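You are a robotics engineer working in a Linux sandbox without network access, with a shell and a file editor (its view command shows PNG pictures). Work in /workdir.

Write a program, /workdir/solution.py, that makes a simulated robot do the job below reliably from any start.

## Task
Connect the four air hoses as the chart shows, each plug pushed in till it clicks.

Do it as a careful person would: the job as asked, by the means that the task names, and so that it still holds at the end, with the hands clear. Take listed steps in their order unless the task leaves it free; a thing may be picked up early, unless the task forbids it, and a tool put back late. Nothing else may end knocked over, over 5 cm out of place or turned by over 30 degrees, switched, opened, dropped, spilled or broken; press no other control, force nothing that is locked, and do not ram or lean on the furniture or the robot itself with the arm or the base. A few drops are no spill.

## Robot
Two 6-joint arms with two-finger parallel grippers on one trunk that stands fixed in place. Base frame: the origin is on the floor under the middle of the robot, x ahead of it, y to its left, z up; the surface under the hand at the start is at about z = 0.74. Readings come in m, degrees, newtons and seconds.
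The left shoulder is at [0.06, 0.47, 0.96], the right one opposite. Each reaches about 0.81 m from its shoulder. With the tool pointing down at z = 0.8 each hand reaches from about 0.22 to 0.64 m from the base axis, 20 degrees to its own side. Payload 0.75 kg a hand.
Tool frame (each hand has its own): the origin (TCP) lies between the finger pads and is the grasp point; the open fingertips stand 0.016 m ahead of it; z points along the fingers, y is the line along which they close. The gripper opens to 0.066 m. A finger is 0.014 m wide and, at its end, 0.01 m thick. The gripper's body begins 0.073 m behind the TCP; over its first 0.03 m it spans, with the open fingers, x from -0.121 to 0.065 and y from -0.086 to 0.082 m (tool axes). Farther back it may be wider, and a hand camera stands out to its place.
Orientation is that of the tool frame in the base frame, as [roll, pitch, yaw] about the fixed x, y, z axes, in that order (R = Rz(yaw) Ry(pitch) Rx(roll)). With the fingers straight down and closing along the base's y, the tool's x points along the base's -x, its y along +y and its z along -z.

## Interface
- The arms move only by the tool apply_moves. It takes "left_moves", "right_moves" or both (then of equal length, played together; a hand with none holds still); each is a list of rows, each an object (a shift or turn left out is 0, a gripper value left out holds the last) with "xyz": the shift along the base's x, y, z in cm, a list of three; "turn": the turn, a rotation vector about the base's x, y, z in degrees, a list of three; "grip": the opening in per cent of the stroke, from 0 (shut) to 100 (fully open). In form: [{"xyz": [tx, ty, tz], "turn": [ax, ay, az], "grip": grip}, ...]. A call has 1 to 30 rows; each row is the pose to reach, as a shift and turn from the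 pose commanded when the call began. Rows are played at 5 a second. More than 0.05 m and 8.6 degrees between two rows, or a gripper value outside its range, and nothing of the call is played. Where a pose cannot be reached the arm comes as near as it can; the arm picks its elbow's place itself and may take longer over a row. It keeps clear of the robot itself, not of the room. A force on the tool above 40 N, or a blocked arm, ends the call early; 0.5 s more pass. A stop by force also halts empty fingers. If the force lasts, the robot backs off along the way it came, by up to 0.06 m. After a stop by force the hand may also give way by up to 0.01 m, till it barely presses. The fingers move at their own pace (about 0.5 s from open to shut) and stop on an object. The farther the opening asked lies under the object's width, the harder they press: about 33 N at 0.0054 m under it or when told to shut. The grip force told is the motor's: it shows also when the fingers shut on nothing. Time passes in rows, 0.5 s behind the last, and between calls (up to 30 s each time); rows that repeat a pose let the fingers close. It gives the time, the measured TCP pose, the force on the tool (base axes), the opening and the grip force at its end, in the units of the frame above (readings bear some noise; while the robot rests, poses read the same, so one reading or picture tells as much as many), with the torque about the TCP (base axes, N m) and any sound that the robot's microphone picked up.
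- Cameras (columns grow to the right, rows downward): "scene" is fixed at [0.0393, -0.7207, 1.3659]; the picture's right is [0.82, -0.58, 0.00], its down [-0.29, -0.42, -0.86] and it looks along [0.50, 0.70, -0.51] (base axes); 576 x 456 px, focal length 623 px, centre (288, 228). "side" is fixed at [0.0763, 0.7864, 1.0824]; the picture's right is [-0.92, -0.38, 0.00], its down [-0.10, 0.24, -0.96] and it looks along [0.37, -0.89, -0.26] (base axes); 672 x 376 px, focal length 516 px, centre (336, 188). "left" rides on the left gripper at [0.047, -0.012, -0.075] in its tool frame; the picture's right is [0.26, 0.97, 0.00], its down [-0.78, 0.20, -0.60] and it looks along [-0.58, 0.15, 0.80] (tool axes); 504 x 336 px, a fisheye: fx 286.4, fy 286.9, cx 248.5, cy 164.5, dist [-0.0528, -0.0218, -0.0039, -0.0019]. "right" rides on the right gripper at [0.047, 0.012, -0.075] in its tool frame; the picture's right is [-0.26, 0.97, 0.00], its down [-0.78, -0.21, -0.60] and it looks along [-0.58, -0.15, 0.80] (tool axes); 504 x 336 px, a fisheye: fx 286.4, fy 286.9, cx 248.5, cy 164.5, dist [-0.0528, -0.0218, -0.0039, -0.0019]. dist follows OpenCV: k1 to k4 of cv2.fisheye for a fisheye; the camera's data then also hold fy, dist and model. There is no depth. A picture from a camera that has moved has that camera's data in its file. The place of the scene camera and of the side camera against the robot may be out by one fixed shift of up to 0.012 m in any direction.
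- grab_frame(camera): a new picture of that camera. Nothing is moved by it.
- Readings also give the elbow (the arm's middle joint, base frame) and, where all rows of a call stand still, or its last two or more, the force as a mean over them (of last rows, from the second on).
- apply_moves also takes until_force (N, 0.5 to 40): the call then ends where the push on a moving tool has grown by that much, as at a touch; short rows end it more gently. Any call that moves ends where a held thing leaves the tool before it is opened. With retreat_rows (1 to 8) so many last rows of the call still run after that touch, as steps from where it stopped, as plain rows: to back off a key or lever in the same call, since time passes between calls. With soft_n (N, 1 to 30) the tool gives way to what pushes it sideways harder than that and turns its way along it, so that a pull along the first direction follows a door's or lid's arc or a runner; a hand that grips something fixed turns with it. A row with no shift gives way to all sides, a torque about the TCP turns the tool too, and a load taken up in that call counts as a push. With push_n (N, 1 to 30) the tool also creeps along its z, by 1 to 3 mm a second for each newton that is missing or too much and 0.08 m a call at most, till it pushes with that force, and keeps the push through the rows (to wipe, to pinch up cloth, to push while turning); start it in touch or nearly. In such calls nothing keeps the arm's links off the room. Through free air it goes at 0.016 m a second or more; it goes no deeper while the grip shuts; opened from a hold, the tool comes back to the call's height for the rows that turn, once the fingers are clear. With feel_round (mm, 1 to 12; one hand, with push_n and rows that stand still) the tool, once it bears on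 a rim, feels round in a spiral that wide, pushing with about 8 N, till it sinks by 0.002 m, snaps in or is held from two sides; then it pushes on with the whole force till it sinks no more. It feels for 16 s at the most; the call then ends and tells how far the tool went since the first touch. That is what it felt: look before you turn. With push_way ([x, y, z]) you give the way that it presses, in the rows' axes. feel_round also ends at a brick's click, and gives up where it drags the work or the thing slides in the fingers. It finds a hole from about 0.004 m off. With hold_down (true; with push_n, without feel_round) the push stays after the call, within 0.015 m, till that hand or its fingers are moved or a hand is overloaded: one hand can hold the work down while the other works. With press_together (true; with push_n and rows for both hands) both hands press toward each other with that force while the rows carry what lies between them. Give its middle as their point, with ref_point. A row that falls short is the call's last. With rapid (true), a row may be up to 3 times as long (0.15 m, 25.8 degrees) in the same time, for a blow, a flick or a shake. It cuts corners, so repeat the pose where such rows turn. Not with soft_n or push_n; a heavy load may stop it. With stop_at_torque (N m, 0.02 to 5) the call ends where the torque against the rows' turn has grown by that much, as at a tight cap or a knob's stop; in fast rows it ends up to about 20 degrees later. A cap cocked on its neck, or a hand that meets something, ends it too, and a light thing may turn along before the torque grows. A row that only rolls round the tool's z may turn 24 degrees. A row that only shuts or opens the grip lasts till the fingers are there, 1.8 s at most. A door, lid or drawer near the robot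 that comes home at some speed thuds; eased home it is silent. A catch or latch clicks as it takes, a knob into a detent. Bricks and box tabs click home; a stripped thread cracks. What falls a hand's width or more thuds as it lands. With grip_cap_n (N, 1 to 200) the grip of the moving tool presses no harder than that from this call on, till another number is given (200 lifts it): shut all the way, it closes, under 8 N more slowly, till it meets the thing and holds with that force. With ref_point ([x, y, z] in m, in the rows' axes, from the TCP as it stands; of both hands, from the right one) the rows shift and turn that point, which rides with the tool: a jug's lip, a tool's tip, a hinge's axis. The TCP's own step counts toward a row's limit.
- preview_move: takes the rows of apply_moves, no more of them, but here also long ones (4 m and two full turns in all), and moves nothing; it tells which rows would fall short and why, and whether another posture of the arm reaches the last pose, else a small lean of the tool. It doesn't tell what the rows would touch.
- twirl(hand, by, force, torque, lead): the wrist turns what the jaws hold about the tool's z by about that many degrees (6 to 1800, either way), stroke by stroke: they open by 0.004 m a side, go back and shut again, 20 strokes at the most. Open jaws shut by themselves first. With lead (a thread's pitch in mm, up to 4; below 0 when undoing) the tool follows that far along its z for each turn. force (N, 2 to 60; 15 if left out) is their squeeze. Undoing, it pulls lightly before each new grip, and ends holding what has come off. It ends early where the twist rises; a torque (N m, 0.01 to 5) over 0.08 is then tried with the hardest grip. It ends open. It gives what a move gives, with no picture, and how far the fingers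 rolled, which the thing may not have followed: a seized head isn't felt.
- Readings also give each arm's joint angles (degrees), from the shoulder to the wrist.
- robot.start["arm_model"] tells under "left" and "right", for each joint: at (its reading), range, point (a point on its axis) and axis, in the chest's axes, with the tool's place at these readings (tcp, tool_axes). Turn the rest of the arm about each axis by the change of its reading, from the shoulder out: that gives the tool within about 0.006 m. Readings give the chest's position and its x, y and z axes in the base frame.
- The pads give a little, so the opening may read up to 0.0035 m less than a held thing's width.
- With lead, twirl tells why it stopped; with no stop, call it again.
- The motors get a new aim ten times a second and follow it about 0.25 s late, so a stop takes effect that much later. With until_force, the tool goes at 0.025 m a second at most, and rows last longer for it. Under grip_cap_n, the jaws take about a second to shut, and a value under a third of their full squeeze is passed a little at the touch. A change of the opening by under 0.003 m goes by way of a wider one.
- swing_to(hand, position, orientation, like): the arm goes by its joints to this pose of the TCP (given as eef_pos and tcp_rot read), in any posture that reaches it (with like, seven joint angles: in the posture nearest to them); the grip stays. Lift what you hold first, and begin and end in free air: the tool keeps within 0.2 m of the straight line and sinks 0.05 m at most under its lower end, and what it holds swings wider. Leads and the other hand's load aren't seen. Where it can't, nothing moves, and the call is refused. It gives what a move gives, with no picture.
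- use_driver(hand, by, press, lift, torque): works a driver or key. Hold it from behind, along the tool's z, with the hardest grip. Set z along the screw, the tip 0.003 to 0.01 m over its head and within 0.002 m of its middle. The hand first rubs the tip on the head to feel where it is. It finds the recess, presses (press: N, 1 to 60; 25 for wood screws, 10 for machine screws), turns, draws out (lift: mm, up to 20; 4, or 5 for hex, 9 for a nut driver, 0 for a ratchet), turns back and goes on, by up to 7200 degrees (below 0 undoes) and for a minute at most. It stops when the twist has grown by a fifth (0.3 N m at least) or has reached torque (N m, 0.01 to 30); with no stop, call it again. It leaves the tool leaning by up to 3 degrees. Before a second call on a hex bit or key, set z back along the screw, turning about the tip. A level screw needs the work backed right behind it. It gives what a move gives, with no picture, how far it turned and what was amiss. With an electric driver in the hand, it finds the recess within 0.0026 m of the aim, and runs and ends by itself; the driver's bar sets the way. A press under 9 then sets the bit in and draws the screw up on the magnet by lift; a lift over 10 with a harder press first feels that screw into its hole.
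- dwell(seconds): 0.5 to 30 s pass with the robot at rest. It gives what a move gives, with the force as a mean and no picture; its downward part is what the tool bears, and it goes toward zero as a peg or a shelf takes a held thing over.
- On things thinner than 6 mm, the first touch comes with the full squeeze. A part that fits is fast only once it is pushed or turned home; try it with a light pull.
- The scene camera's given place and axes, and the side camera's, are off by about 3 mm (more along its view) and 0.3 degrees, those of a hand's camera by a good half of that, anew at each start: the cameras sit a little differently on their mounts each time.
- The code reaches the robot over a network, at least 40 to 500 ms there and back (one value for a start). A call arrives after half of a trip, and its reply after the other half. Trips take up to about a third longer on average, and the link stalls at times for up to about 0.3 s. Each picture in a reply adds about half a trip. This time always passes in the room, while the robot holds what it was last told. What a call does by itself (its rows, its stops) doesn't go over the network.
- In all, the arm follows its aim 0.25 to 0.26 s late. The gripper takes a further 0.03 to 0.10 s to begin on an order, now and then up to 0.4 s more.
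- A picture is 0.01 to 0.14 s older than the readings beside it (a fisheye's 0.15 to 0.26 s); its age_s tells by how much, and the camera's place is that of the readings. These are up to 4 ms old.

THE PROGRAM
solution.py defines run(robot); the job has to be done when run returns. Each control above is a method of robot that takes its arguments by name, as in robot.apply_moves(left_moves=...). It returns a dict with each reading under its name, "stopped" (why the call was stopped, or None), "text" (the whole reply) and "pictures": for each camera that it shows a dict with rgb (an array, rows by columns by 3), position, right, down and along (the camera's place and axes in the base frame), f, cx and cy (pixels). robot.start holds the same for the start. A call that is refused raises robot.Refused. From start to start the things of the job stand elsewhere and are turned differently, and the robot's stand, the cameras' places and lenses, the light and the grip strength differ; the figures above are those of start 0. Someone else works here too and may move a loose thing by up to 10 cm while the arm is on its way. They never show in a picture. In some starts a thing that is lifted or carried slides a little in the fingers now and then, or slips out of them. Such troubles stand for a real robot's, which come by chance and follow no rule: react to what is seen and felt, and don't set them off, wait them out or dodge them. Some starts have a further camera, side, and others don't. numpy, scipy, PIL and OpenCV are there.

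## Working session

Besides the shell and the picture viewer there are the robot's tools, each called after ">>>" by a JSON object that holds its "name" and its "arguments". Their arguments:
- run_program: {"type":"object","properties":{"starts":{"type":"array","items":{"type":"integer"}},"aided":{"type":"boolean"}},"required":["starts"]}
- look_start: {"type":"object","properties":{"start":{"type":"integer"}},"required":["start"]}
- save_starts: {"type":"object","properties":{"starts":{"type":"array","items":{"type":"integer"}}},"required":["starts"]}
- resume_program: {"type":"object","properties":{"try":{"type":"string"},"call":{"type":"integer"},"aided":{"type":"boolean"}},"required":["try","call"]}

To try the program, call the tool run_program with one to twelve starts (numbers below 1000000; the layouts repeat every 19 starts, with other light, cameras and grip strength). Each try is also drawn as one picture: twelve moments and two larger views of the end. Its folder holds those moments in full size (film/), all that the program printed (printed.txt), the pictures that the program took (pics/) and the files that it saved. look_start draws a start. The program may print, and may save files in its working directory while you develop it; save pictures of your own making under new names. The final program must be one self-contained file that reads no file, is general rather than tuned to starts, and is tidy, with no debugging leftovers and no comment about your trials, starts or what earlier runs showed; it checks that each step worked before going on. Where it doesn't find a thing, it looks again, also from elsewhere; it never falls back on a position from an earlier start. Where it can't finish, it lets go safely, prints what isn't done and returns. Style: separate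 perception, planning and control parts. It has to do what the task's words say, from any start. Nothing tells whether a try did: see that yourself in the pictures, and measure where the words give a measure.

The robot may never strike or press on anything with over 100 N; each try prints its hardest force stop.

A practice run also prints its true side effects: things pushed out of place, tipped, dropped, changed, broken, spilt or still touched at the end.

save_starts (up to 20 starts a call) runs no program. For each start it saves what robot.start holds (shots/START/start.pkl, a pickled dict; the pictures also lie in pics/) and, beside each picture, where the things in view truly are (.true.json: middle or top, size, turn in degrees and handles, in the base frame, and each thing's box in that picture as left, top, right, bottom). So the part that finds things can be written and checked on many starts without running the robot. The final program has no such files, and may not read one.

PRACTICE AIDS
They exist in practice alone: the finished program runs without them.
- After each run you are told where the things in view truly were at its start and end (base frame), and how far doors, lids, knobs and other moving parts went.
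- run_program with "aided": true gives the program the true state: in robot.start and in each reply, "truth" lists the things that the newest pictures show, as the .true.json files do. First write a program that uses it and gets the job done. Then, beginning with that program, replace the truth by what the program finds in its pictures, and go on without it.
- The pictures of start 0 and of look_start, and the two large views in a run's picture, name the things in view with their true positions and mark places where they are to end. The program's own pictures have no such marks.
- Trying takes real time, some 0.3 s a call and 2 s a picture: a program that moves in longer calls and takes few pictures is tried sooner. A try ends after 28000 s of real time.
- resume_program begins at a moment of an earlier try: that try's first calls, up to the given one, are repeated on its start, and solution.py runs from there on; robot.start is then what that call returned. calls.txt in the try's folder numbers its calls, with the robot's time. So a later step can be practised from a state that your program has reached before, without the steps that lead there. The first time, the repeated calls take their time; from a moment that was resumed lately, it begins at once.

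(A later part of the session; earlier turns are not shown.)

```bash
cd /workdir && cat build.sh && wc -l src/*.py && awk 'length>112 {print FILENAME": "FNR": "length}' src/p*.py && cat src/p0_geometry.py src/p1_perception.py
```

```text
#!/bin/bash
cd /workdir/src
if [ "$1" = final ]; then cat p?_*.py > ../solution.py; else cat p?_*.py dev.py > ../solution.py; fi
python3 -m py_compile ../solution.py && wc -l ../solution.py
    84 src/dev.py
   246 src/p0_geometry.py
   367 src/p1_perception.py
   369 src/p2_plugs.py
   194 src/p3_chart.py
   495 src/p4_planning.py
   475 src/p5_control.py
   226 src/p6_job.py
  2456 total
src/p2_plugs.py: 308: 114
src/p5_control.py: 131: 114
"""Connects four air hoses between a valve block and four devices, as the hose chart shows.

Geometry    frames, arm kinematics and the measures of plugs, fixture and gripper
Perception  finds fixture, chart and plugs in the hand cameras and calibrates the arms on the way
Planning    chooses the next plug, the arm, the grasp and, where needed, a place to hand it over
Control     moves the soft arms precisely, picks, lays down and inserts plugs
Job         repeats look, plan and act until every plug is seen to be home

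Lengths are in metres, angles in radians unless a name says otherwise, poses are 4 x 4 matrices.
"""
import functools
import itertools
from dataclasses import dataclass, replace

import cv2
import numpy as np
from scipy.ndimage import map_coordinates
from scipy.optimize import linear_sum_assignment
from scipy.spatial.transform import Rotation

# ======================================================================================
# Geometry
# ======================================================================================

HANDS = ("left", "right")
SIDE = {"left": 1, "right": -1}
COLOURS = ("red", "yellow", "green", "blue")
X, Y, Z = np.eye(3)

TABLE_Z = 0.74
TABLE_DEPTH = 0.285  # From the fixture's face to the table's near edge.

# Plug frame: origin in the middle of the eight-sided barrel, x toward the nipple.
BARREL_RADIUS = 0.008
BARREL_HALF = 0.014
PLUG_TIP = 0.028
PLUG_TAIL = -0.022
NIPPLE_LENGTH = PLUG_TIP - BARREL_HALF
HOSE_LENGTH = 0.45
HOSE_RADIUS = 0.0025

# Fixture frame: origin on the common face, in the middle of the row of ports; x points inward.
PORT_HEIGHT = 0.04
PORT_Y = np.array([0.285, 0.172, 0.066, 0.022, -0.022, -0.066, -0.172, -0.285])
VALVE_PORTS = (2, 3, 4, 5)
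DEVICE_PORTS = (0, 1, 6, 7)
RING_RADII = (0.0104, 0.00655, 0.0042)
NUMBER_PLATE = (0.00975, 0.0172, 0.0372)
NAME_PLATE = (0.0289, 0.0193, 0.0364)
FIXTURE_BOXES = np.array(
    [[(0.0, -0.088, -0.04), (0.045, 0.088, 0.04)], [(0.005, -0.082, 0.04), (0.04, 0.082, 0.07)],
     [(0.011, -0.337, -0.04), (0.035, 0.337, -0.034)]]
    + [[(0.0, y - 0.03, -0.04), (0.045, y + 0.03, 0.04)] for y in PORT_Y[list(DEVICE_PORTS)]]
    + [[(front, PORT_Y[port] - half, 0.04), (0.042, PORT_Y[port] + half, top)]
       for port, front, half, top in ((0, 0.002, 0.02, 0.082), (1, 0.008, 0.028, 0.108),
                                      (6, 0.002, 0.02, 0.082), (7, 0.01, 0.012, 0.087))])

# Tool frame: sections of a finger as (z, half width in x, thickness in y).
FINGER_SECTIONS = ((0.016, 0.007, 0.01), (-0.012, 0.014, 0.014), (-0.032, 0.022, 0.025),
                   (-0.05, 0.028, 0.029), (-0.073, 0.021, 0.029))
HAND_BOXES = np.array([[(-0.02, -0.08, -0.099), (0.02, 0.08, -0.073)],
                       [(-0.042, -0.021, -0.135), (0.01, 0.021, -0.099)],
                       [(-0.121, -0.021, -0.137), (-0.068, 0.021, -0.095)],
                       [(0.04, -0.035, -0.095), (0.065, 0.035, -0.072)],
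                       [(-0.04, -0.04, -0.22), (0.04, 0.04, -0.135)]])
FULL_OPENING = 0.066


def other_hand(hand):
    return HANDS[1 - HANDS.index(hand)]


def turn(axis, angle):
    return cv2.Rodrigues(np.asarray(axis, float) * angle)[0]


def frame(rotation=np.eye(3), position=(0, 0, 0)):
    pose = np.eye(4)
    pose[:3, :3], pose[:3, 3] = rotation, position
    return pose


def inverse(pose):
    return frame(pose[:3, :3].T, -pose[:3, :3].T @ pose[:3, 3])


def carry(pose, points):
    return np.asarray(points) @ pose[:3, :3].T + pose[:3, 3]


def moved(pose, shift):
    """The pose shifted along the axes that it is given in."""
    return frame(pose[:3, :3], pose[:3, 3] + shift)


def twisted(pose, twist):
    """The pose shifted and turned (rotation vector) along its own axes."""
    return pose @ frame(turn(twist[3:6], 1.0), twist[:3])


def twist_between(first, second):
    step = inverse(first) @ second
    return np.r_[step[:3, 3], Rotation.from_matrix(step[:3, :3]).as_rotvec()]


def distance(first, second):
    return np.linalg.norm(first[:3, 3] - second[:3, 3])


def heading(pose):
    return np.arctan2(pose[1, 0], pose[0, 0])


def unit(vectors):
    return vectors / np.linalg.norm(vectors, axis=-1, keepdims=True)


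def nearest_rotation(matrix):
    left, _, right = np.linalg.svd(matrix)
    return left @ right


def angle_about(axis, first, second):
    return np.arctan2(np.linalg.det([axis, first, second]),
                      first @ second - (axis @ first) * (axis @ second))


def tool_axes(yaw, lean, roll=0.0):
    """Fingers down, leaning toward the heading yaw, the hand rolled about that heading."""
    return turn(Z, yaw) @ turn(X, roll) @ turn(Y, -lean) @ np.diag([-1.0, 1.0, -1.0])


def lying_pose(x, y, yaw, radius=BARREL_RADIUS):
    """A plug, or a piece of hose, that lies flat on the table."""
    return frame(turn(Z, yaw), (x, y, TABLE_Z + radius))


def flattened(pose, radius=BARREL_RADIUS):
    return lying_pose(*pose[:2, 3], heading(pose), radius)


def ahead_of(pose, length):
    """The pose shifted along its own x."""
    return moved(pose, length * pose[:3, 0])


def reversed_pose(pose):
    return pose @ frame(turn(Z, np.pi))


def port_pose(fixture, port, depth=NIPPLE_LENGTH, roll=0.0):
    """A plug on a port's axis, its tip this deep behind the face."""
    return fixture @ frame(turn(X, roll), (depth - PLUG_TIP, PORT_Y[port], 0))


def held_pose(axis, place):
    """The pose in the tool's frame of a plug with this axis, its z on the side of the wrist."""
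    across = unit(np.cross(axis, Z))
    return frame(np.c_[axis, across, np.cross(axis, across)], place)


def squared(held):
    """A plug's pose in the tool's frame as the flat pads leave it: in their middle plane."""
    return held_pose(unit(held[:3, 0] * (1, 0, 1)), held[:3, 3] * (1, 0, 1))


def prism(radius, start, end):
    """The corners of an eight-sided rod along x."""
    angles = np.pi / 8 + np.arange(8) * np.pi / 4
    ring = np.c_[np.zeros(8), np.cos(angles), np.sin(angles)] * radius / np.cos(np.pi / 8)
    return np.vstack([ring + start * X, ring + end * X])


BARREL = prism(BARREL_RADIUS, -BARREL_HALF, BARREL_HALF)
NIPPLE = prism(0.004, BARREL_HALF, PLUG_TIP)
PLUG_POINTS = np.vstack([BARREL, NIPPLE])


def finger_sections(opening, side):
    """The four corners of each cross-section of one finger, from the tip back."""
    return np.array([[(x * half, side * (opening / 2 + y * thick), z)
                      for x, y in ((1, 0), (1, 1), (-1, 1), (-1, 0))]
                     for z, half, thick in FINGER_SECTIONS])


class Chain:
    """Kinematics of a six-joint arm with a spherical wrist."""

    JOINTS = [0, 1, 3, 4, 5, 6]

    def __init__(self, model, chest):
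        angles = np.radians(model["at"])[self.JOINTS]
        self.limits = np.radians(model["range"])[self.JOINTS]
        self.axes = unit(np.array(model["axis"])[self.JOINTS]) @ chest[:3, :3].T
        self.points = carry(chest, np.array(model["point"])[self.JOINTS])
        self.tool = chest @ frame(nearest_rotation(np.array(model["tool_axes"]).T), model["tcp"])
        self.ahead = turn(self.axes[0], -angles[0]) @ (self.points[4] - self.points[1])
        self.tool, self.axes, self.points = self.posture(-angles)
        self.wrist = carry(inverse(self.tool), self.points[4])

    def posture(self, angles):
        """The tool's pose, and each joint's axis and a point on it."""
        rotation, shift, axes, points = np.eye(3), np.zeros(3), [], []
        for axis, point, angle in zip(self.axes, self.points, angles):
            axes.append(rotation @ axis)
            points.append(rotation @ point + shift)
            rotation = rotation @ turn(axis, angle)
            shift = points[-1] - rotation @ point
        return frame(rotation, shift) @ self.tool, np.array(axes), np.array(points)

    def forward(self, angles):
        return self.posture(angles)[0]

    def torques(self, angles, force):
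        """The joint torques with which the tool exerts this force."""
        tool, axes, points = self.posture(angles)
        return np.cross(axes, tool[:3, 3] - points) @ force

    def holding_torques(self, angles):
        """The joint torques that bear the weight of upper arm, forearm and hand."""
        tool, axes, points = self.posture(angles)
        parts = (((points[1] + points[2]) / 2, 7.8, 2), ((points[2] + points[4]) / 2, 8.8, 4),
                 (carry(tool, (0, 0, -0.11)), 8.8, 6))
        return sum(weight * np.cross(axes, middle - points)[:, 2] * (np.arange(6) < joints)
                   for middle, weight, joints in parts)

    def solve(self, pose):
        """Joint angles for a tool pose, elbow up and wrist bent down; stretched if out of reach."""
        axes, points = self.axes, self.points
        reach = carry(pose, self.wrist) - points[1]
        upper, fore = points[2] - points[1], points[4] - points[2]
        cosine = ((reach @ reach - upper @ upper - fore @ fore)
                  / (2 * np.linalg.norm(upper) * np.linalg.norm(fore)))
        elbow = np.arccos(np.clip(cosine, -1, 1)) - angle_about(axes[2], upper, fore)
        waist = angle_about(axes[0], self.ahead, reach)
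        shoulder = angle_about(axes[1], upper + turn(axes[2], elbow) @ fore,
                               turn(axes[0], -waist) @ reach)
        arm = turn(axes[0], waist) @ turn(axes[1], shoulder) @ turn(axes[2], elbow)
        rest = arm.T @ pose[:3, :3] @ self.tool[:3, :3].T
        bend = np.arccos(np.clip(axes[5] @ rest @ axes[5], -1, 1))
        forearm = angle_about(axes[3], turn(axes[4], bend) @ axes[5], rest @ axes[5])
        rest = (turn(axes[3], forearm) @ turn(axes[4], bend)).T @ rest
        spin = angle_about(axes[5], axes[4], rest @ axes[4])
        return np.array([waist, shoulder, elbow, forearm, bend, spin])


# ======================================================================================
# Perception
# ======================================================================================

def sample(image, pixels):
    return map_coordinates(image, [pixels[..., 1], pixels[..., 0]], order=1, mode="nearest")


def grown(mask, pixels):
    disc = cv2.getStructuringElement(cv2.MORPH_ELLIPSE, (2 * pixels + 1, 2 * pixels + 1))
    return cv2.dilate(mask.astype(np.uint8), disc) > 0


def bridged(mask, pixels):
    """The mask with its gaps of up to twice this width filled."""
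    return ~grown(~grown(mask, pixels), pixels)


def fill_hull(image, pixels):
    hull = cv2.convexHull(np.round(pixels * 16).astype(np.int32))
    cv2.fillConvexPoly(image, hull, 1, shift=4)
    return image


class Picture:
    """A hand camera's picture, split into colour layers, with the camera's pose."""

    def __init__(self, data, camera, tool, opening):
        self.camera, self.tool = camera, tool
        self.focal = np.array([data["f"], data.get("fy", data["f"])])
        self.centre = np.array([data["cx"], data["cy"]])
        self.distortion = np.r_[np.asarray(data["dist"])[::-1], 1.0]
        self.shape = data["rgb"].shape[:2]
        self._split_colours(data["rgb"].astype(np.float32))
        self.hidden = self._fingers(opening)

    def _split_colours(self, rgb):
        grey = rgb.mean(axis=2)
        bright = grey > 0.7 * np.percentile(grey, 90)
        rgb = cv2.GaussianBlur(rgb / np.median(rgb[bright], axis=0).astype(np.float32), (0, 0), 0.7)
        red, green, blue = np.moveaxis(rgb, 2, 0)
        self.layers = {"red": red - np.maximum(green, blue),
                       "yellow": np.minimum(red, green) - blue - np.abs(red - green) / 2,
                       "green": green - np.maximum(red, blue),
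                       "blue": blue - red,
                       "brass": (red + green) / 2 - blue,
                       "light": rgb.mean(axis=2),
                       "dark": -rgb.mean(axis=2)}
        self.value = rgb.max(axis=2)
        self.masks, self.traces = {}, {}
        for colour, purity in (("red", 0.33), ("yellow", 0.3), ("green", 0.2), ("blue", 0.42)):
            strength = self.layers[colour] / (purity * (self.value + 0.08))
            glints = bridged(strength > 1, 8) & (strength > 0.35) & (self.value > 0.6)
            self.masks[colour], self.traces[colour] = (strength > 1) | glints, strength > 0.6

    def other_colours(self, colour):
        """The pixels of other hoses and plugs, which may lie in front of one of this colour."""
        others = np.any([self.masks[other] for other in COLOURS if other != colour], axis=0)
        return grown(others, 2) & ~self.masks[colour]

    def _fingers(self, opening):
        region = np.zeros(self.shape, np.uint8)
        for side in (-1, 1):
            sections = carry(self.tool, finger_sections(opening, side))
            steps = np.concatenate([np.linspace(a, b, 4) for a, b in zip(sections, sections[1:])])
            for pair in zip(steps, steps[1:]):
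                fill_hull(region, self.project(np.vstack(pair)))
        dark = cv2.morphologyEx((self.value < 0.45).astype(np.uint8), cv2.MORPH_OPEN, np.ones((2, 2)))
        coloured = np.any(list(self.masks.values()), axis=0)
        return grown(grown(region, 14) & (dark > 0) & ~coloured, 2)

    def project(self, points):
        local = (np.asarray(points) - self.camera[:3, 3]) @ self.camera[:3, :3]
        radius = np.maximum(np.hypot(local[..., 0], local[..., 1]), 1e-9)
        angle = np.minimum(np.arctan2(radius, local[..., 2]), 1.35)
        scale = angle * np.polyval(self.distortion, angle ** 2) / radius
        return local[..., :2] * scale[..., None] * self.focal + self.centre

    def rays(self, pixels):
        flat = (np.asarray(pixels) - self.centre) / self.focal
        radius = angle = np.maximum(np.linalg.norm(flat, axis=-1, keepdims=True), 1e-9)
        for _ in range(10):
            angle = np.minimum(radius / np.polyval(self.distortion, angle ** 2), 1.35)
        local = np.concatenate([flat / radius * np.sin(angle), np.cos(angle)], axis=-1)
        return local @ self.camera[:3, :3].T

    def on_level(self, pixels, height):
        """Where the pixels' rays meet a level plane; far away if they miss it."""
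        rays = self.rays(pixels)
        return self.camera[:3, 3] + rays * (height - self.camera[2, 3]) / np.minimum(rays[..., 2:], -0.02)

    def range_to(self, points):
        return np.linalg.norm(np.asarray(points) - self.camera[:3, 3], axis=-1)

    def size_at(self, points, length):
        """How many pixels this length has at these points."""
        return self.focal[0] * length / self.range_to(points)

    def shows(self, pixels, border=4):
        """Which pixels lie in the picture and are not hidden."""
        size = np.array(self.shape[::-1])
        inside = np.all((pixels >= border) & (pixels <= size - 1 - border), axis=-1)
        cells = np.clip(np.round(pixels).astype(int), 0, size - 1)
        return inside & ~self.hidden[cells[..., 1], cells[..., 0]]

    def silhouette(self, points):
        return fill_hull(np.zeros(self.shape, np.uint8), self.project(points)) > 0

    def flattened(self, image, points):
        """The image resampled on a grid of points."""
        pixels = self.project(points).astype(np.float32)
        return cv2.remap(image.astype(np.float32), pixels[..., 0], pixels[..., 1], cv2.INTER_LINEAR)


# --- fitting models to edges ----------------------------------------------------------

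@dataclass
class Fit:
    pose: np.ndarray
    information: np.ndarray
    edges: int
    support: float


def find_edges(layer, pixels, normals, reach):
    """Offset along each normal and steepness of the nearest place where the layer falls off."""
    steps = np.arange(-reach - 1, reach + 1.01, 0.5)
    profile = sample(layer, pixels[:, None] + steps[None, :, None] * normals[:, None])
    fall, steps = profile[:, :-2] - profile[:, 2:], steps[1:-1]
    rows = np.arange(len(pixels))
    best = (fall * np.exp(-0.6 * (steps / reach) ** 2))[:, 1:-1].argmax(axis=1) + 1
    for _ in range(2):
        climb = np.sign(fall[rows, best + 1] - fall[rows, best - 1]).astype(int)
        higher = fall[rows, best + climb] > fall[rows, best]
        best = np.clip(best + climb * higher, 1, len(steps) - 2)
    before, peak, after = (fall[rows, best + shift] for shift in (-1, 0, 1))
    offset = steps[best] + 0.25 * (before - after) / np.minimum(before - 2 * peak + after, -1e-6)
    return offset, peak * ((peak >= before) & (peak >= after))


def fit_outline(picture, outline, expected, spread, reaches, start=None, faintest=0.035):
    """The pose at which a model's outline meets the picture's edges.

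    outline(pose) gives points in the model's frame, their outward normals in the picture and
    the layers that they show in. spread is the covariance of the twist from the expected pose.
    A seventh unknown takes up the swelling of outlines by blur.
    """
    prior = np.zeros((7, 7))
    prior[:6, :6], prior[6, 6] = np.linalg.inv(spread), 1 / 0.25 ** 2
    state = np.r_[np.zeros(6) if start is None else twist_between(expected, start), 0.0]
    for reach in reaches:
        points, normals, layers = outline(twisted(expected, state))
        pixels = picture.project(carry(twisted(expected, state), points))
        offsets, steepness = np.zeros((2, len(points)))
        for name in set(layers):
            rows = layers == name
            offsets[rows], steepness[rows] = find_edges(picture.layers[name], pixels[rows],
                                                        normals[rows], reach)
        found = steepness > faintest
        if found.sum() < 8:
            return None
        points, normals = points[found], normals[found]
        targets = pixels[found] + offsets[found, None] * normals

        def misses(trial):
            seen = picture.project(carry(twisted(expected, trial), points))
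            return ((seen - targets) * normals).sum(axis=1) + trial[6]

        slopes = np.array([misses(state + 1e-5 * step) - misses(state) for step in np.eye(7)]).T / 1e-5
        for _ in range(4):
            miss = misses(state)
            weights = 1 / (1 + (miss / (0.25 * reach)) ** 2) / max(0.6, 0.3 * reach) ** 2
            data = (slopes.T * weights) @ slopes
            state = state - np.linalg.solve(data + prior, slopes.T @ (weights * miss) + prior @ state)
    edges = int((np.abs(misses(state)) < 1).sum())
    information = data[:6, :6] - np.outer(data[6, :6], data[6, :6]) / (data[6, 6] + prior[6, 6])
    return Fit(twisted(expected, state), information, edges, edges / len(found))


# --- the fixture ----------------------------------------------------------------------

def face_edges():
    """Points on the edges of the ports and plates: place, outward direction, layer and port."""
    angles = np.arange(20) * np.pi / 10
    circle = np.c_[np.zeros(20), np.cos(angles), np.sin(angles)]
    edges = []
    for port, centre in enumerate(np.outer(PORT_Y, Y)):
        for radius, sign, layer in zip(RING_RADII, (1, -1, 1), ("brass", "brass", "dark")):
            edges += [(centre + radius * way, sign * way, layer, port) for way in circle]
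        (half, low, high), layer = (NAME_PLATE, "light") if port in DEVICE_PORTS else (NUMBER_PLATE, "dark")
        for y in np.linspace(-0.8 * half, 0.8 * half, 10):
            edges += [(centre + (0, y, low), -Z, layer, port), (centre + (0, y, high), Z, layer, port)]
        for z in np.linspace(low + 0.003, high - 0.003, 5):
            edges += [(centre + (0, -half, z), -Y, layer, port), (centre + (0, half, z), Y, layer, port)]
    return [np.array(column) for column in zip(*edges)]


FACE_EDGES = face_edges()


def fixture_silhouette(picture, fixture):
    """The pixels of the fixture, from a lying plug's height up."""
    lowest = (-np.inf, -np.inf, 2 * BARREL_RADIUS + 0.002 - PORT_HEIGHT)
    boxes = [(np.maximum(low, lowest), high) for low, high in FIXTURE_BOXES if high[2] > lowest[2]]
    return np.any([picture.silhouette(carry(fixture, list(itertools.product(*zip(*box)))))
                   for box in boxes], axis=0)


def fit_face(picture, expected, spread, taken, start=None):
    """The fixture's pose by the edges of its free ports and of its plates."""
    points, outward, layers, ports = FACE_EDGES
    usable = ~(np.isin(ports, list(taken)) & (points[:, 2] < 0.012))
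    hoses = grown(picture.masks["red"] | picture.masks["green"] | picture.masks["blue"], 2)

    def outline(pose):
        pixels = picture.project(carry(pose, points))
        along = picture.project(carry(pose, points + 0.001 * np.cross(outward, X))) - pixels
        out = picture.project(carry(pose, points + 0.001 * outward)) - pixels
        normals = unit(along[:, ::-1] * (1, -1) + 1e-9)
        scale = (normals * out).sum(axis=1)
        normals *= np.sign(scale)[:, None]
        keep = (usable & (np.abs(scale) > np.where(points[:, 2] < 0.012, 0.65, 0.4))
                & picture.shows(pixels + 2 * normals) & picture.shows(pixels - 2 * normals)
                & (sample(hoses.astype(np.float32), pixels) == 0))
        return points[keep], normals[keep], layers[keep]

    return fit_outline(picture, outline, expected, spread, (5, 3, 2, 2), start)


def find_rings(picture, near):
    """Pixels of brass rings, looked for on an upright plane through the point near."""
    ys, zs = np.meshgrid(np.arange(-0.55, 0.55, 0.001), np.arange(-0.12, 0.1, 0.001))
    grid = near + np.dstack([np.zeros_like(ys), ys, zs])
    brass = picture.flattened(picture.layers["brass"] / (picture.layers["light"] + 0.12), grid)
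    best = np.zeros_like(brass)
    for scale in (0.7, 0.85, 1.0, 1.2):
        half = int(14 * scale)
        radius = np.hypot(*np.mgrid[-half:half + 1, -half:half + 1]) / scale
        ring = cv2.GaussianBlur(((radius > 6) & (radius < 10)).astype(np.float32), (0, 0), 1.2)
        ring -= ring.mean()
        padded = cv2.copyMakeBorder(brass, half, half, half, half, cv2.BORDER_CONSTANT)
        contrast = cv2.matchTemplate(padded, ring, cv2.TM_CCORR) / (ring ** 2).sum()
        best = np.maximum(best, cv2.matchTemplate(padded, ring, cv2.TM_CCOEFF_NORMED) * (contrast > 0.12))
    peaks = (best == cv2.dilate(best, np.ones((15, 15)))) & (best > 0.62)
    return picture.project(grid[peaks])


def match_rings(picture, expected, spread, needed):
    """A rough pose of the fixture from the pattern of its rings, and how many rings agree."""
    rings = find_rings(picture, expected[:3, 3])
    prior = np.linalg.inv(spread)
    ports = np.outer(PORT_Y, Y)

    def seen(twist):
        return picture.project(carry(twisted(expected, twist), ports))

    def adjust(twist, port_rows, ring_rows):
        for _ in range(3):
            base = seen(twist)[port_rows]
            slopes = np.array([(seen(twist + 1e-5 * step)[port_rows] - base).ravel()
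                               for step in np.eye(6)]).T / 1e-5
            miss = (base - rings[ring_rows]).ravel()
            twist = twist - np.linalg.solve(slopes.T @ slopes + prior, slopes.T @ miss + prior @ twist)
        return twist

    best, best_score = None, -np.inf
    for port, ring in itertools.product(range(len(ports)), range(len(rings))):
        twist, port_rows = adjust(np.zeros(6), [port], [ring]), []
        if twist @ prior @ twist > 16:
            continue
        for allowance in (0.2, 0.15, 0.08, 0.0):
            gaps = np.linalg.norm(seen(twist)[:, None] - rings[None], axis=2)
            apart = np.linalg.norm(seen(twist) - rings[ring], axis=1)
            limit = 3 + allowance * apart * (apart < 80 if allowance == 0.2 else 1)
            port_rows = np.flatnonzero((gaps.min(axis=1) < limit)
                                       & (gaps.argmin(axis=0)[gaps.argmin(axis=1)] == np.arange(len(ports))))
            if len(port_rows):
                twist = adjust(twist, port_rows, gaps.argmin(axis=1)[port_rows])
        score = len(port_rows) - 0.1 * twist @ prior @ twist
        if len(port_rows) >= needed and score > best_score:
            best, best_score = twisted(expected, twist), score
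    return best


class Calibration:
    """The arms' joint offsets, the cameras' mounts and the fixture's place, from views of its face.

    The unknowns are, for each hand, six joint offsets and a twist of the camera, and then the
    fixture's x, y and yaw.
    """

    ARM_SPREAD = np.r_[np.radians([2, 2, 2, 3, 3, 3]), 0.0015, 0.0015, 0.002, np.radians([0.25] * 3)]
    FIXTURE_SPREAD = np.array([0.06, 0.12, np.radians(3)])
    FIXTURE_GUESS = np.array([0.53, 0.0, 0.0])
    VIEW_SPREAD = np.r_[[0.0004] * 3, np.radians([0.15] * 3)]

    def __init__(self, chains, mounts):
        self.chains, self.mounts = chains, mounts
        self.prior = np.diag(np.r_[self.ARM_SPREAD, self.ARM_SPREAD, self.FIXTURE_SPREAD] ** -2.0)
        self.values = np.zeros(27)
        self.covariance = np.linalg.inv(self.prior)
        self.views = []

    @staticmethod
    def _block(hand):
        return slice(12 * HANDS.index(hand), 12 * HANDS.index(hand) + 12)

    def offsets(self, hand):
        return self.values[self._block(hand)][:6]

    def mount(self, hand):
        return twisted(self.mounts[hand], self.values[self._block(hand)][6:])

    def tool(self, hand, joints):
        """The true pose of the tool at these joint readings."""
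        return self.chains[hand].forward(joints + self.offsets(hand))

    def joints(self, hand, pose):
        """The joint readings at which the tool truly has this pose."""
        return self.chains[hand].solve(pose) - self.offsets(hand)

    @property
    def fixture(self):
        x, y, yaw = self.FIXTURE_GUESS + self.values[24:]
        return frame(turn(Z, yaw), (x, y, TABLE_Z + PORT_HEIGHT))

    def count(self, hand):
        return sum(view[0] == hand for view in self.views)

    def _predict(self, hand, joints):
        """The fixture as the camera should see it, its slopes by the unknowns, and a view's noise."""
        tool, axes, points = self.chains[hand].posture(joints + self.offsets(hand))
        camera, fixture = tool @ self.mount(hand), self.fixture
        local = inverse(fixture)
        eye = local @ camera
        axes, points = axes @ local[:3, :3].T, carry(local, points)
        by_joints = np.c_[np.cross(points, axes), axes].T
        by_camera = np.block([[eye[:3, :3], np.cross(eye[:3, 3], eye[:3, :3].T).T],
                              [np.zeros((3, 3)), eye[:3, :3]]])
        slopes = np.zeros((6, 27))
        slopes[:, self._block(hand)] = -np.c_[by_joints, by_camera]
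        slopes[:3, 24:26], slopes[5, 26] = local[:3, :2], 1
        noise = by_camera @ np.diag(self.VIEW_SPREAD ** 2) @ by_camera.T
        return inverse(camera) @ fixture, slopes, noise

    def spread(self, hand, joints):
        """The covariance of the fixture's pose as seen from these joint readings."""
        _, slopes, noise = self._predict(hand, joints)
        return slopes @ self.covariance @ slopes.T + noise

    def add_view(self, hand, joints, seen, information):
        """Take in a fit of the fixture (pose in the camera's frame) and solve anew."""
        self.views.append((hand, joints, seen, information))
        for _ in range(3):
            normal, pull = self.prior.copy(), self.prior @ self.values
            for view_hand, view_joints, view_seen, view_information in self.views:
                predicted, slopes, noise = self._predict(view_hand, view_joints)
                miss = twist_between(view_seen, predicted)
                weight = view_information @ np.linalg.inv(np.eye(6) + noise @ view_information)
                if len(self.views) > 6:
                    weight = weight / (1 + miss @ weight @ miss / 40)
                normal += slopes.T @ weight @ slopes
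                pull += slopes.T @ weight @ miss
            self.values = self.values - np.linalg.solve(normal, pull)
        self.covariance = np.linalg.inv(normal)
```

```bash
cd /workdir && cat src/p2_plugs.py
```

```text
# --- plugs ----------------------------------------------------------------------------

@dataclass(eq=False)
class Plug:
    """A loose plug. lead is the evidence that its pose's x points at the nipple."""
    colour: str
    pose: np.ndarray
    lead: float
    seen_from: float
    port: int = None


def near_metal(picture, pose):
    """Corners round the nipple or ferrule, whichever is on the camera's side of the barrel."""
    end = np.sign(carry(inverse(pose), picture.camera[:3, 3])[0])
    return carry(pose, prism(0.0048, end * BARREL_HALF, end * 0.03))


def barrel_outline(picture, colour, visible):
    """The outline of a barrel, for fit_outline; visible(points, pixels) tells what may be used."""
    def outline(pose):
        corners = picture.project(carry(pose, BARREL))
        hull = cv2.convexHull(corners.astype(np.float32), returnPoints=False).ravel()
        points, normals = [], []
        for first, second in zip(hull, np.roll(hull, -1)):
            edge = corners[second] - corners[first]
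            count = int(np.linalg.norm(edge) / 2.2 + 0.3)
            normal = unit(edge[::-1] * (1, -1))
            normal *= np.sign(normal @ (corners[first] - corners.mean(axis=0)))
            for share in (np.arange(count) + 0.75) / (count + 0.5):
                points.append(BARREL[first] + share * (BARREL[second] - BARREL[first]))
                normals.append(normal)
        points, normals = np.reshape(points, (-1, 3)), np.reshape(normals, (-1, 2))
        pixels = picture.project(carry(pose, points))
        metal = picture.silhouette(near_metal(picture, pose))
        keep = visible(carry(pose, points), pixels + 1.5 * normals) & (sample(metal * 1.0, pixels) < 0.5)
        return points[keep], normals[keep], np.full(keep.sum(), colour)
    return outline


def match_barrel(picture, evidence, poses, leeway):
    """Of barrels that share a middle, the one that best covers the evidence, shifted by up to
    leeway pixels: its pose, the pixel of its middle and the share that it covers."""
    middle = picture.project(poses[0][:3, 3])
    outlines = [picture.project(carry(pose, BARREL)) - middle for pose in poses]
    rim = max(2, round(picture.size_at(poses[0][:3, 3], 0.003)))
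    half = int(np.abs(outlines).max()) + rim + 1
    size = 2 * (half + leeway) + 1
    shift = np.float32([[1, 0, half + leeway - middle[0]], [0, 1, half + leeway - middle[1]]])
    patch = cv2.warpAffine(evidence, shift, (size, size))
    best = (None, None, -np.inf)
    for pose, outline in zip(poses, outlines):
        inside = fill_hull(np.zeros((2 * half + 1,) * 2, np.uint8), outline + half) > 0
        metal = fill_hull(np.zeros((2 * half + 1,) * 2, np.uint8),
                          picture.project(near_metal(picture, pose)) - middle + half) > 0
        template = ((1.5 * inside - 0.5 * grown(inside, rim)) * ~(metal & inside)).astype(np.float32)
        scores = cv2.matchTemplate(patch, template, cv2.TM_CCORR)
        _, score, _, place = cv2.minMaxLoc(scores)
        if score > best[2]:
            best, area = (pose, middle + np.array(place) - leeway, score), (template > 0).sum()
    return best[0], best[1], best[2] / area


def colour_evidence(picture, colour):
    """1 where the colour shows, -1 where it doesn't, 0 where that can't be told."""
    unsure = picture.hidden | picture.other_colours(colour)
    return np.where(unsure, 0, np.where(picture.masks[colour], 1, -1)).astype(np.float32)


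def hose_lead(picture, colour, pose):
    """From -1 to 1: how much more hose shows behind the barrel than ahead of it."""
    barrel = picture.silhouette(carry(pose, BARREL))
    level = np.percentile(picture.layers[colour][barrel], 60)
    covered = grown(barrel, 2) * 1.0
    along, across = np.meshgrid(np.linspace(0.025, 0.042, 8), np.linspace(-1, 1, 9), indexing="ij")
    shares = []
    for end in (-1, 1):
        stub = np.dstack([end * along, across * (0.002 + 0.3 * (along - 0.025)), -0.15 * (along - 0.025)])
        pixels = picture.project(carry(pose, stub))
        seen = (picture.shows(pixels, 1) & (sample(covered, pixels) == 0)).all(axis=1)
        strength = np.clip((sample(picture.layers[colour], pixels).max(axis=1) / level - 0.12) / 0.25, 0, 1)
        shares.append(np.where(seen, strength, 0.5).mean())
    return shares[0] - shares[1]


FLAT_SPREAD = np.diag(np.r_[0.006, 0.006, 0.0012, 1e-4, np.radians([3, 15])] ** 2)
PROPPED_SPREAD = np.diag(np.r_[0.008, 0.008, 0.008, np.radians([8, 12, 15])] ** 2)


def fit_lying_plug(picture, colour, rough, radius, needed):
    """A plug's pose near a rough one, flat on the table or else propped up on something;
    None unless the needed share of its outline is found."""
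    outline = barrel_outline(picture, colour, lambda points, at: picture.shows(at, 2))
    reaches = (max(3, round(radius / 4)), 3, 2, 2)
    fit = fit_outline(picture, outline, rough, FLAT_SPREAD, reaches)
    if radius > 10 and not (fit and fit.support > 0.7):
        propped = fit_outline(picture, outline, rough, PROPPED_SPREAD, reaches[:1] + reaches)
        if (propped and -0.002 < propped.pose[2, 3] - rough[2, 3] < 0.02
                and propped.support > 0.1 + (fit.support if fit else 0)):
            fit = propped
    return fit.pose if fit and fit.support > needed and fit.edges > 3.3 * needed * radius else None


def find_lying_plugs(picture, colour, allowed, known):
    """The plugs of one colour on the table: where the allowed pixels show a thick patch of it,
    and at the known places, where a glint or a neighbour may hide part of a barrel."""
    level = TABLE_Z + BARREL_RADIUS
    evidence = colour_evidence(picture, colour)
    solid = picture.masks[colour] | (bridged(picture.masks[colour], 9) & picture.other_colours(colour))
    thickness = cv2.distanceTransform((solid & allowed).astype(np.uint8), cv2.DIST_L2, 5)
    pixels = np.argwhere(thickness > 2.1)[:, ::-1]
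    places = picture.on_level(pixels, level)
    fullness = thickness[pixels[:, 1], pixels[:, 0]] / picture.size_at(places, BARREL_RADIUS)
    plugs = []

    def examine(place, needed):
        radius = picture.size_at(place, BARREL_RADIUS)
        poses = [lying_pose(*place[:2], yaw) for yaw in np.radians(np.arange(0, 180, 10))]
        pose, middle, covered = match_barrel(picture, evidence, poses, int(1.5 * radius))
        pose = frame(pose[:3, :3], picture.on_level(middle, level))
        used = grown(picture.silhouette(carry(pose, BARREL)), 2)
        fullness[used[pixels[:, 1], pixels[:, 0]]] = 0
        pose = fit_lying_plug(picture, colour, pose, radius, needed) if covered > 0.5 else None
        if pose is not None and all(distance(pose, plug.pose) > 0.013 for plug in plugs):
            evidence[used] = 0
            lead = hose_lead(picture, colour, pose)
            plugs.append(Plug(colour, pose if lead >= 0 else reversed_pose(pose), abs(lead),
                              picture.range_to(pose[:3, 3])))

    for _ in range(8):
        if not len(pixels) or fullness.max() < 0.47:
            break
        peak = np.minimum(fullness, 1.1).argmax()
        fullness[peak] = 0
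        examine(places[peak], 0.6)
    for pose in known:
        if (picture.range_to(pose[:3, 3]) < 0.22 and picture.shows(picture.project(pose[:3, 3]))
                and all(distance(pose, plug.pose) > 0.013 for plug in plugs)):
            examine(pose[:3, 3], 0.4)
    return plugs


HELD_SPREAD = np.diag(np.r_[0.003, 0.0015, 0.003, np.radians([4, 8, 1.5])] ** 2)
BLUR_GROWTH = 1.013  # A barrel's outline shows this much too large, and so too near.


def fit_rolled_barrel(picture, colour, guesses, spread, visible):
    """The best fit of a near barrel whose turn about its axis is unsure, or None.
    A later guess has to fit clearly better than an earlier one."""
    level = np.median(picture.layers[colour][picture.silhouette(carry(guesses[-1], BARREL))])
    outline = barrel_outline(picture, colour, visible)
    best, needed = None, 0.5
    for guess, roll in itertools.product(guesses, np.radians([0, 15, -15])):
        fit = fit_outline(picture, outline, guess @ frame(turn(X, roll)), spread, (7, 5, 3, 2, 2),
                          faintest=0.1 * level)
        if fit and fit.support > needed:
            best, needed = fit, fit.support + 0.04
    return best


def find_held_plug(picture, colour, expected, opening):
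    """The plug's pose in the tool's frame and whether it lies well between the pads; or None."""
    eye = carry(inverse(picture.tool), picture.camera[:3, 3])

    def visible(points, pixels):
        sight = carry(inverse(picture.tool), points) - eye
        share = (np.sign(eye[1]) * (opening / 2 - 0.001) - eye[1]) / (sight[:, 1] + 1e-9)
        x, _, z = (eye + share[:, None] * sight).T
        behind_finger = (share > 0) & (z < 0.0175) & (np.abs(x) < 0.0075 + 0.3 * (0.016 - z))
        return ~behind_finger & np.all((pixels > 2) & (pixels < np.array(picture.shape[::-1]) - 3), axis=1)

    poses = [picture.tool @ frame(turn(Y, pitch) @ expected[:3, :3], expected[:3, 3])
             for pitch in np.radians(np.arange(-40, 41, 8))]
    pose, middle, covered = match_barrel(picture, colour_evidence(picture, colour), poses, 35)
    pose = frame(pose[:3, :3], picture.camera[:3, 3] + picture.rays(middle) * picture.range_to(pose[:3, 3]))
    fit = fit_rolled_barrel(picture, colour, [picture.tool @ expected, pose], HELD_SPREAD, visible)
    if fit is None and covered < 0.4:
        return None
    held = inverse(picture.tool) @ (fit.pose if fit else pose)
    axis, place = held[:3, 0], eye + BLUR_GROWTH * (held[:3, 3] - eye)
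    firm = (fit is not None and opening < 0.0174 and abs(axis[1]) < 0.1
            and abs(place[0]) < 0.012 and place[2] < 0.017)
    return held_pose(axis, place), firm


OVER_NIPPLE = np.array(list(itertools.product((0.02, 0.034), (-0.008, 0.008), (0.002, 0.014))))


def hose_patch(picture, pose):
    """How many pixels a piece of hose fills here that is as long as it is thick."""
    return picture.size_at(pose[:3, 3], 2 * HOSE_RADIUS) ** 2


def is_covered(picture, colour, pose):
    """Whether a hose of another colour shows on a plug's barrel."""
    others = np.any([picture.masks[other] for other in COLOURS if other != colour], axis=0)
    return others[picture.silhouette(carry(pose, BARREL))].sum() > hose_patch(picture, pose)


def is_snared(picture, colour, pose):
    """Whether a hose runs between the fingers, over the held plug; its own shows only beyond the barrel."""
    beyond = picture.silhouette(carry(pose, OVER_NIPPLE)) & ~grown(picture.silhouette(carry(pose, BARREL)), 3)
    return is_covered(picture, colour, pose) or picture.masks[colour][beyond].sum() > hose_patch(picture, pose)


SEATED_SPREAD = np.diag(np.r_[0.003, 0.0005, 0.0005, np.radians([6, 1.5, 1.5])] ** 2)


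def shows_port(picture, fixture, port):
    """Whether a plug in this port would show near, whole and from the side."""
    pose = port_pose(fixture, port)
    sight = carry(inverse(pose), picture.camera[:3, 3])
    return (np.linalg.norm(sight) < 0.24 and abs(unit(sight)[0]) < 0.85
            and picture.shows(picture.project(carry(pose, BARREL))).mean() > 0.8)


def find_seated_plug(picture, colour, fixture, port):
    """How deep the tip of a plug of this colour is in the port, or None if there is none."""
    def coverage(depth):
        inside = picture.silhouette(carry(port_pose(fixture, port, depth), BARREL)) & ~picture.hidden
        return picture.masks[colour][inside].mean() if inside.any() else 0

    depth = max(np.arange(NIPPLE_LENGTH, 0, -0.002), key=coverage)
    if coverage(depth) < 0.5:
        return None
    fit = fit_rolled_barrel(picture, colour, [port_pose(fixture, port, depth)], SEATED_SPREAD,
                            lambda points, pixels: picture.shows(pixels, 2))
    return carry(inverse(fixture) @ fit.pose, PLUG_TIP * X)[0] if fit else depth


class Bench:
    """What is known of the table: the loose plugs, the plugs that are home and where hoses lie."""

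    CELL = 0.002
    CORNER = np.array([0.16, -0.6])

    def __init__(self):
        self.loose = []
        self.home = {}
        self.fresh, self.covered = set(), set()
        cells = np.dstack(np.mgrid[:250, :600])
        self.grid = np.dstack([self.CORNER + self.CELL * cells, np.full(cells.shape[:2], TABLE_Z + 0.003)])
        self.hoses = {colour: np.zeros(cells.shape[:2], bool) for colour in COLOURS}
        self.surveyed = np.zeros(cells.shape[:2], bool)

    def disturb(self):
        """Things may have moved: nothing counts as freshly seen any more."""
        self.fresh.clear()
        self.covered.clear()
        self.surveyed[:] = False

    def seat(self, port, colour):
        self.loose = [plug for plug in self.loose if plug.port != port]
        self.home[port] = colour

    def wanted(self, colour):
        return 2 - list(self.home.values()).count(colour)

    def accounted_for(self):
        """Whether every plug that isn't home has been seen since the last thing was moved."""
        return all(sum(plug.colour == colour and plug in self.fresh for plug in self.loose)
                   >= self.wanted(colour) for colour in COLOURS)

    def worth_of_pictures(self, fixture):
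        """A function that tells how much a picture would add about the loose plugs."""
        stale = [plug.pose[:3, 3] for plug in self.loose if plug not in self.fresh]
        missing = sum(map(self.wanted, COLOURS)) - len(self.loose)
        cells = self.grid[::8, ::8][~self.surveyed[::8, ::8]]
        cells = cells[(np.abs(cells[:, 0] - fixture[0, 3] + 0.15) < 0.15) & (np.abs(cells[:, 1]) < 0.45)]
        points = np.vstack([*stale, cells])
        weights = np.r_[np.ones(len(stale)), np.full(len(cells), (0.1 + missing) / 400)]
        return lambda picture: weights @ (picture.shows(picture.project(points), 14)
                                          & (picture.range_to(points) < 0.46))

    @staticmethod
    def _background(picture, fixture):
        """The pixels where the fixture or what lies beyond it shows."""
        pixels = np.dstack(np.mgrid[:picture.shape[0]:4, :picture.shape[1]:4][::-1])
        places = picture.on_level(pixels, TABLE_Z)
        beyond = (carry(inverse(fixture), places)[..., 0] > 0.05) | (picture.range_to(places) > 0.6)
        beyond = cv2.resize(beyond.astype(np.uint8), picture.shape[::-1], interpolation=cv2.INTER_NEAREST)
        return fixture_silhouette(picture, fixture) | (beyond > 0)

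    def update(self, picture, fixture):
        """Take in what a picture shows of the table; returns the plugs in it."""
        for port, corners in itertools.product(self.home, (1.15 * BARREL, prism(0.004, -0.042, 0))):
            picture.hidden |= picture.silhouette(carry(port_pose(fixture, port), corners))
        blocked = picture.hidden | self._background(picture, fixture)
        found = [plug for colour in COLOURS if self.wanted(colour) for plug in find_lying_plugs(
            picture, colour, ~blocked, [plug.pose for plug in self.loose if plug.colour == colour])]
        for plug in found + self.loose:
            picture.traces[plug.colour] &= ~grown(picture.silhouette(carry(plug.pose, 1.15 * BARREL)), 3)
        self._update_hoses(picture, blocked)
        found = self._merge(found)
        self.fresh.update(found)
        self.covered.update(plug for plug in found if picture.range_to(plug.pose[:3, 3]) < 0.19
                            and is_covered(picture, plug.colour, plug.pose))
        self.loose = [plug for plug in self.loose if plug in found or not self._gone(picture, plug)]
        for colour in COLOURS:
            plugs = sorted((plug for plug in self.loose if plug.colour == colour),
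                           key=lambda plug: (plug not in self.fresh, plug.seen_from))
            self.loose = [plug for plug in self.loose if plug not in plugs[self.wanted(colour):]]
        return [plug for plug in found if plug in self.loose]

    def _merge(self, sightings):
        """The known plugs that the sightings belong to; the rest become known."""
        gaps = np.array([[min(0.03, distance(seen.pose, plug.pose) + (seen.colour != plug.colour))
                          for plug in self.loose] for seen in sightings]).reshape(len(sightings), len(self.loose))
        known = {row: self.loose[column] for row, column in zip(*linear_sum_assignment(gaps))
                 if gaps[row, column] < 0.03}
        for row, plug in known.items():
            seen = sightings[row]
            alike = plug.pose[:3, 0] @ seen.pose[:3, 0]
            lead = seen.lead + (np.sign(alike) * min(plug.lead, 1.5) if abs(alike) > 0.7 else 0)
            if not (plug in self.fresh and plug.seen_from < 0.7 * seen.seen_from and alike * lead > 0
                    and distance(plug.pose, seen.pose) < 0.01):
                plug.pose = seen.pose if lead >= 0 else reversed_pose(seen.pose)
                plug.seen_from = seen.seen_from
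            plug.lead = abs(lead)
        self.loose += [seen for row, seen in enumerate(sightings) if row not in known]
        return [known.get(row, seen) for row, seen in enumerate(sightings)]

    @staticmethod
    def _gone(picture, plug):
        """Whether the picture shows the plug's place, and too little of its colour there."""
        corners = carry(plug.pose, BARREL)
        if picture.range_to(plug.pose[:3, 3]) > 0.5 or not picture.shows(picture.project(corners)).all():
            return False
        return picture.masks[plug.colour][picture.silhouette(corners)].mean() < 0.3

    def _update_hoses(self, picture, blocked):
        pixels = picture.project(self.grid)
        steep = picture.range_to(self.grid) < min(0.5, 2.4 * (picture.camera[2, 3] - TABLE_Z))
        seen = steep & picture.shows(pixels) & (picture.flattened(blocked, self.grid) == 0)
        self.surveyed |= seen
        for colour in COLOURS:
            self.hoses[colour][seen] = picture.flattened(picture.traces[colour], self.grid)[seen] > 0.5

    def clutter(self, points, colours=COLOURS):
        """The share of these places on the table where a hose of these colours lies."""
        cells = np.round((points[:, :2] - self.CORNER) / self.CELL).astype(int)
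        rows, columns = np.clip(cells, 0, np.array(self.grid.shape[:2]) - 1).T
        return np.mean(np.any([self.hoses[colour][rows, columns] for colour in colours], axis=0))

    def hose_pieces(self, colour):
        """The poses of the straight pieces of a hose; x runs along it, one way or the other."""
        points, pieces = self.grid[self.hoses[colour]][:, :2], []
        for seed in points[::4]:
            near = points[np.linalg.norm(points - seed, axis=1) < 0.015]
            if len(near) < 15 or any(np.linalg.norm(seed - piece[:2, 3]) < 0.01 for piece in pieces):
                continue
            (across, along), axes = np.linalg.eigh(np.cov(near.T))
            if along > max(0.007 ** 2, 4 * across):
                pieces.append(lying_pose(*near.mean(axis=0), np.arctan2(*axes[::-1, 1]), HOSE_RADIUS))
        return pieces

    def hose_behind(self, plug):
        """The pieces of hose that lead up to a plug in a plain curve, with x toward it."""
        pieces = []
        for piece in self.hose_pieces(plug.colour):
            chord = carry(plug.pose, PLUG_TAIL * X) - piece[:3, 3]
            piece = piece if piece[:3, 0] @ chord > 0 else reversed_pose(piece)
            bend = angle_about(Z, plug.pose[:3, 0], chord)
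            if (0.03 < np.linalg.norm(chord) < 0.1 and abs(bend) < 0.8
                    and abs(angle_about(Z, plug.pose[:3, 0], piece[:3, 0]) - 1.5 * bend) < 0.45):
                pieces.append(piece)
        return pieces
```

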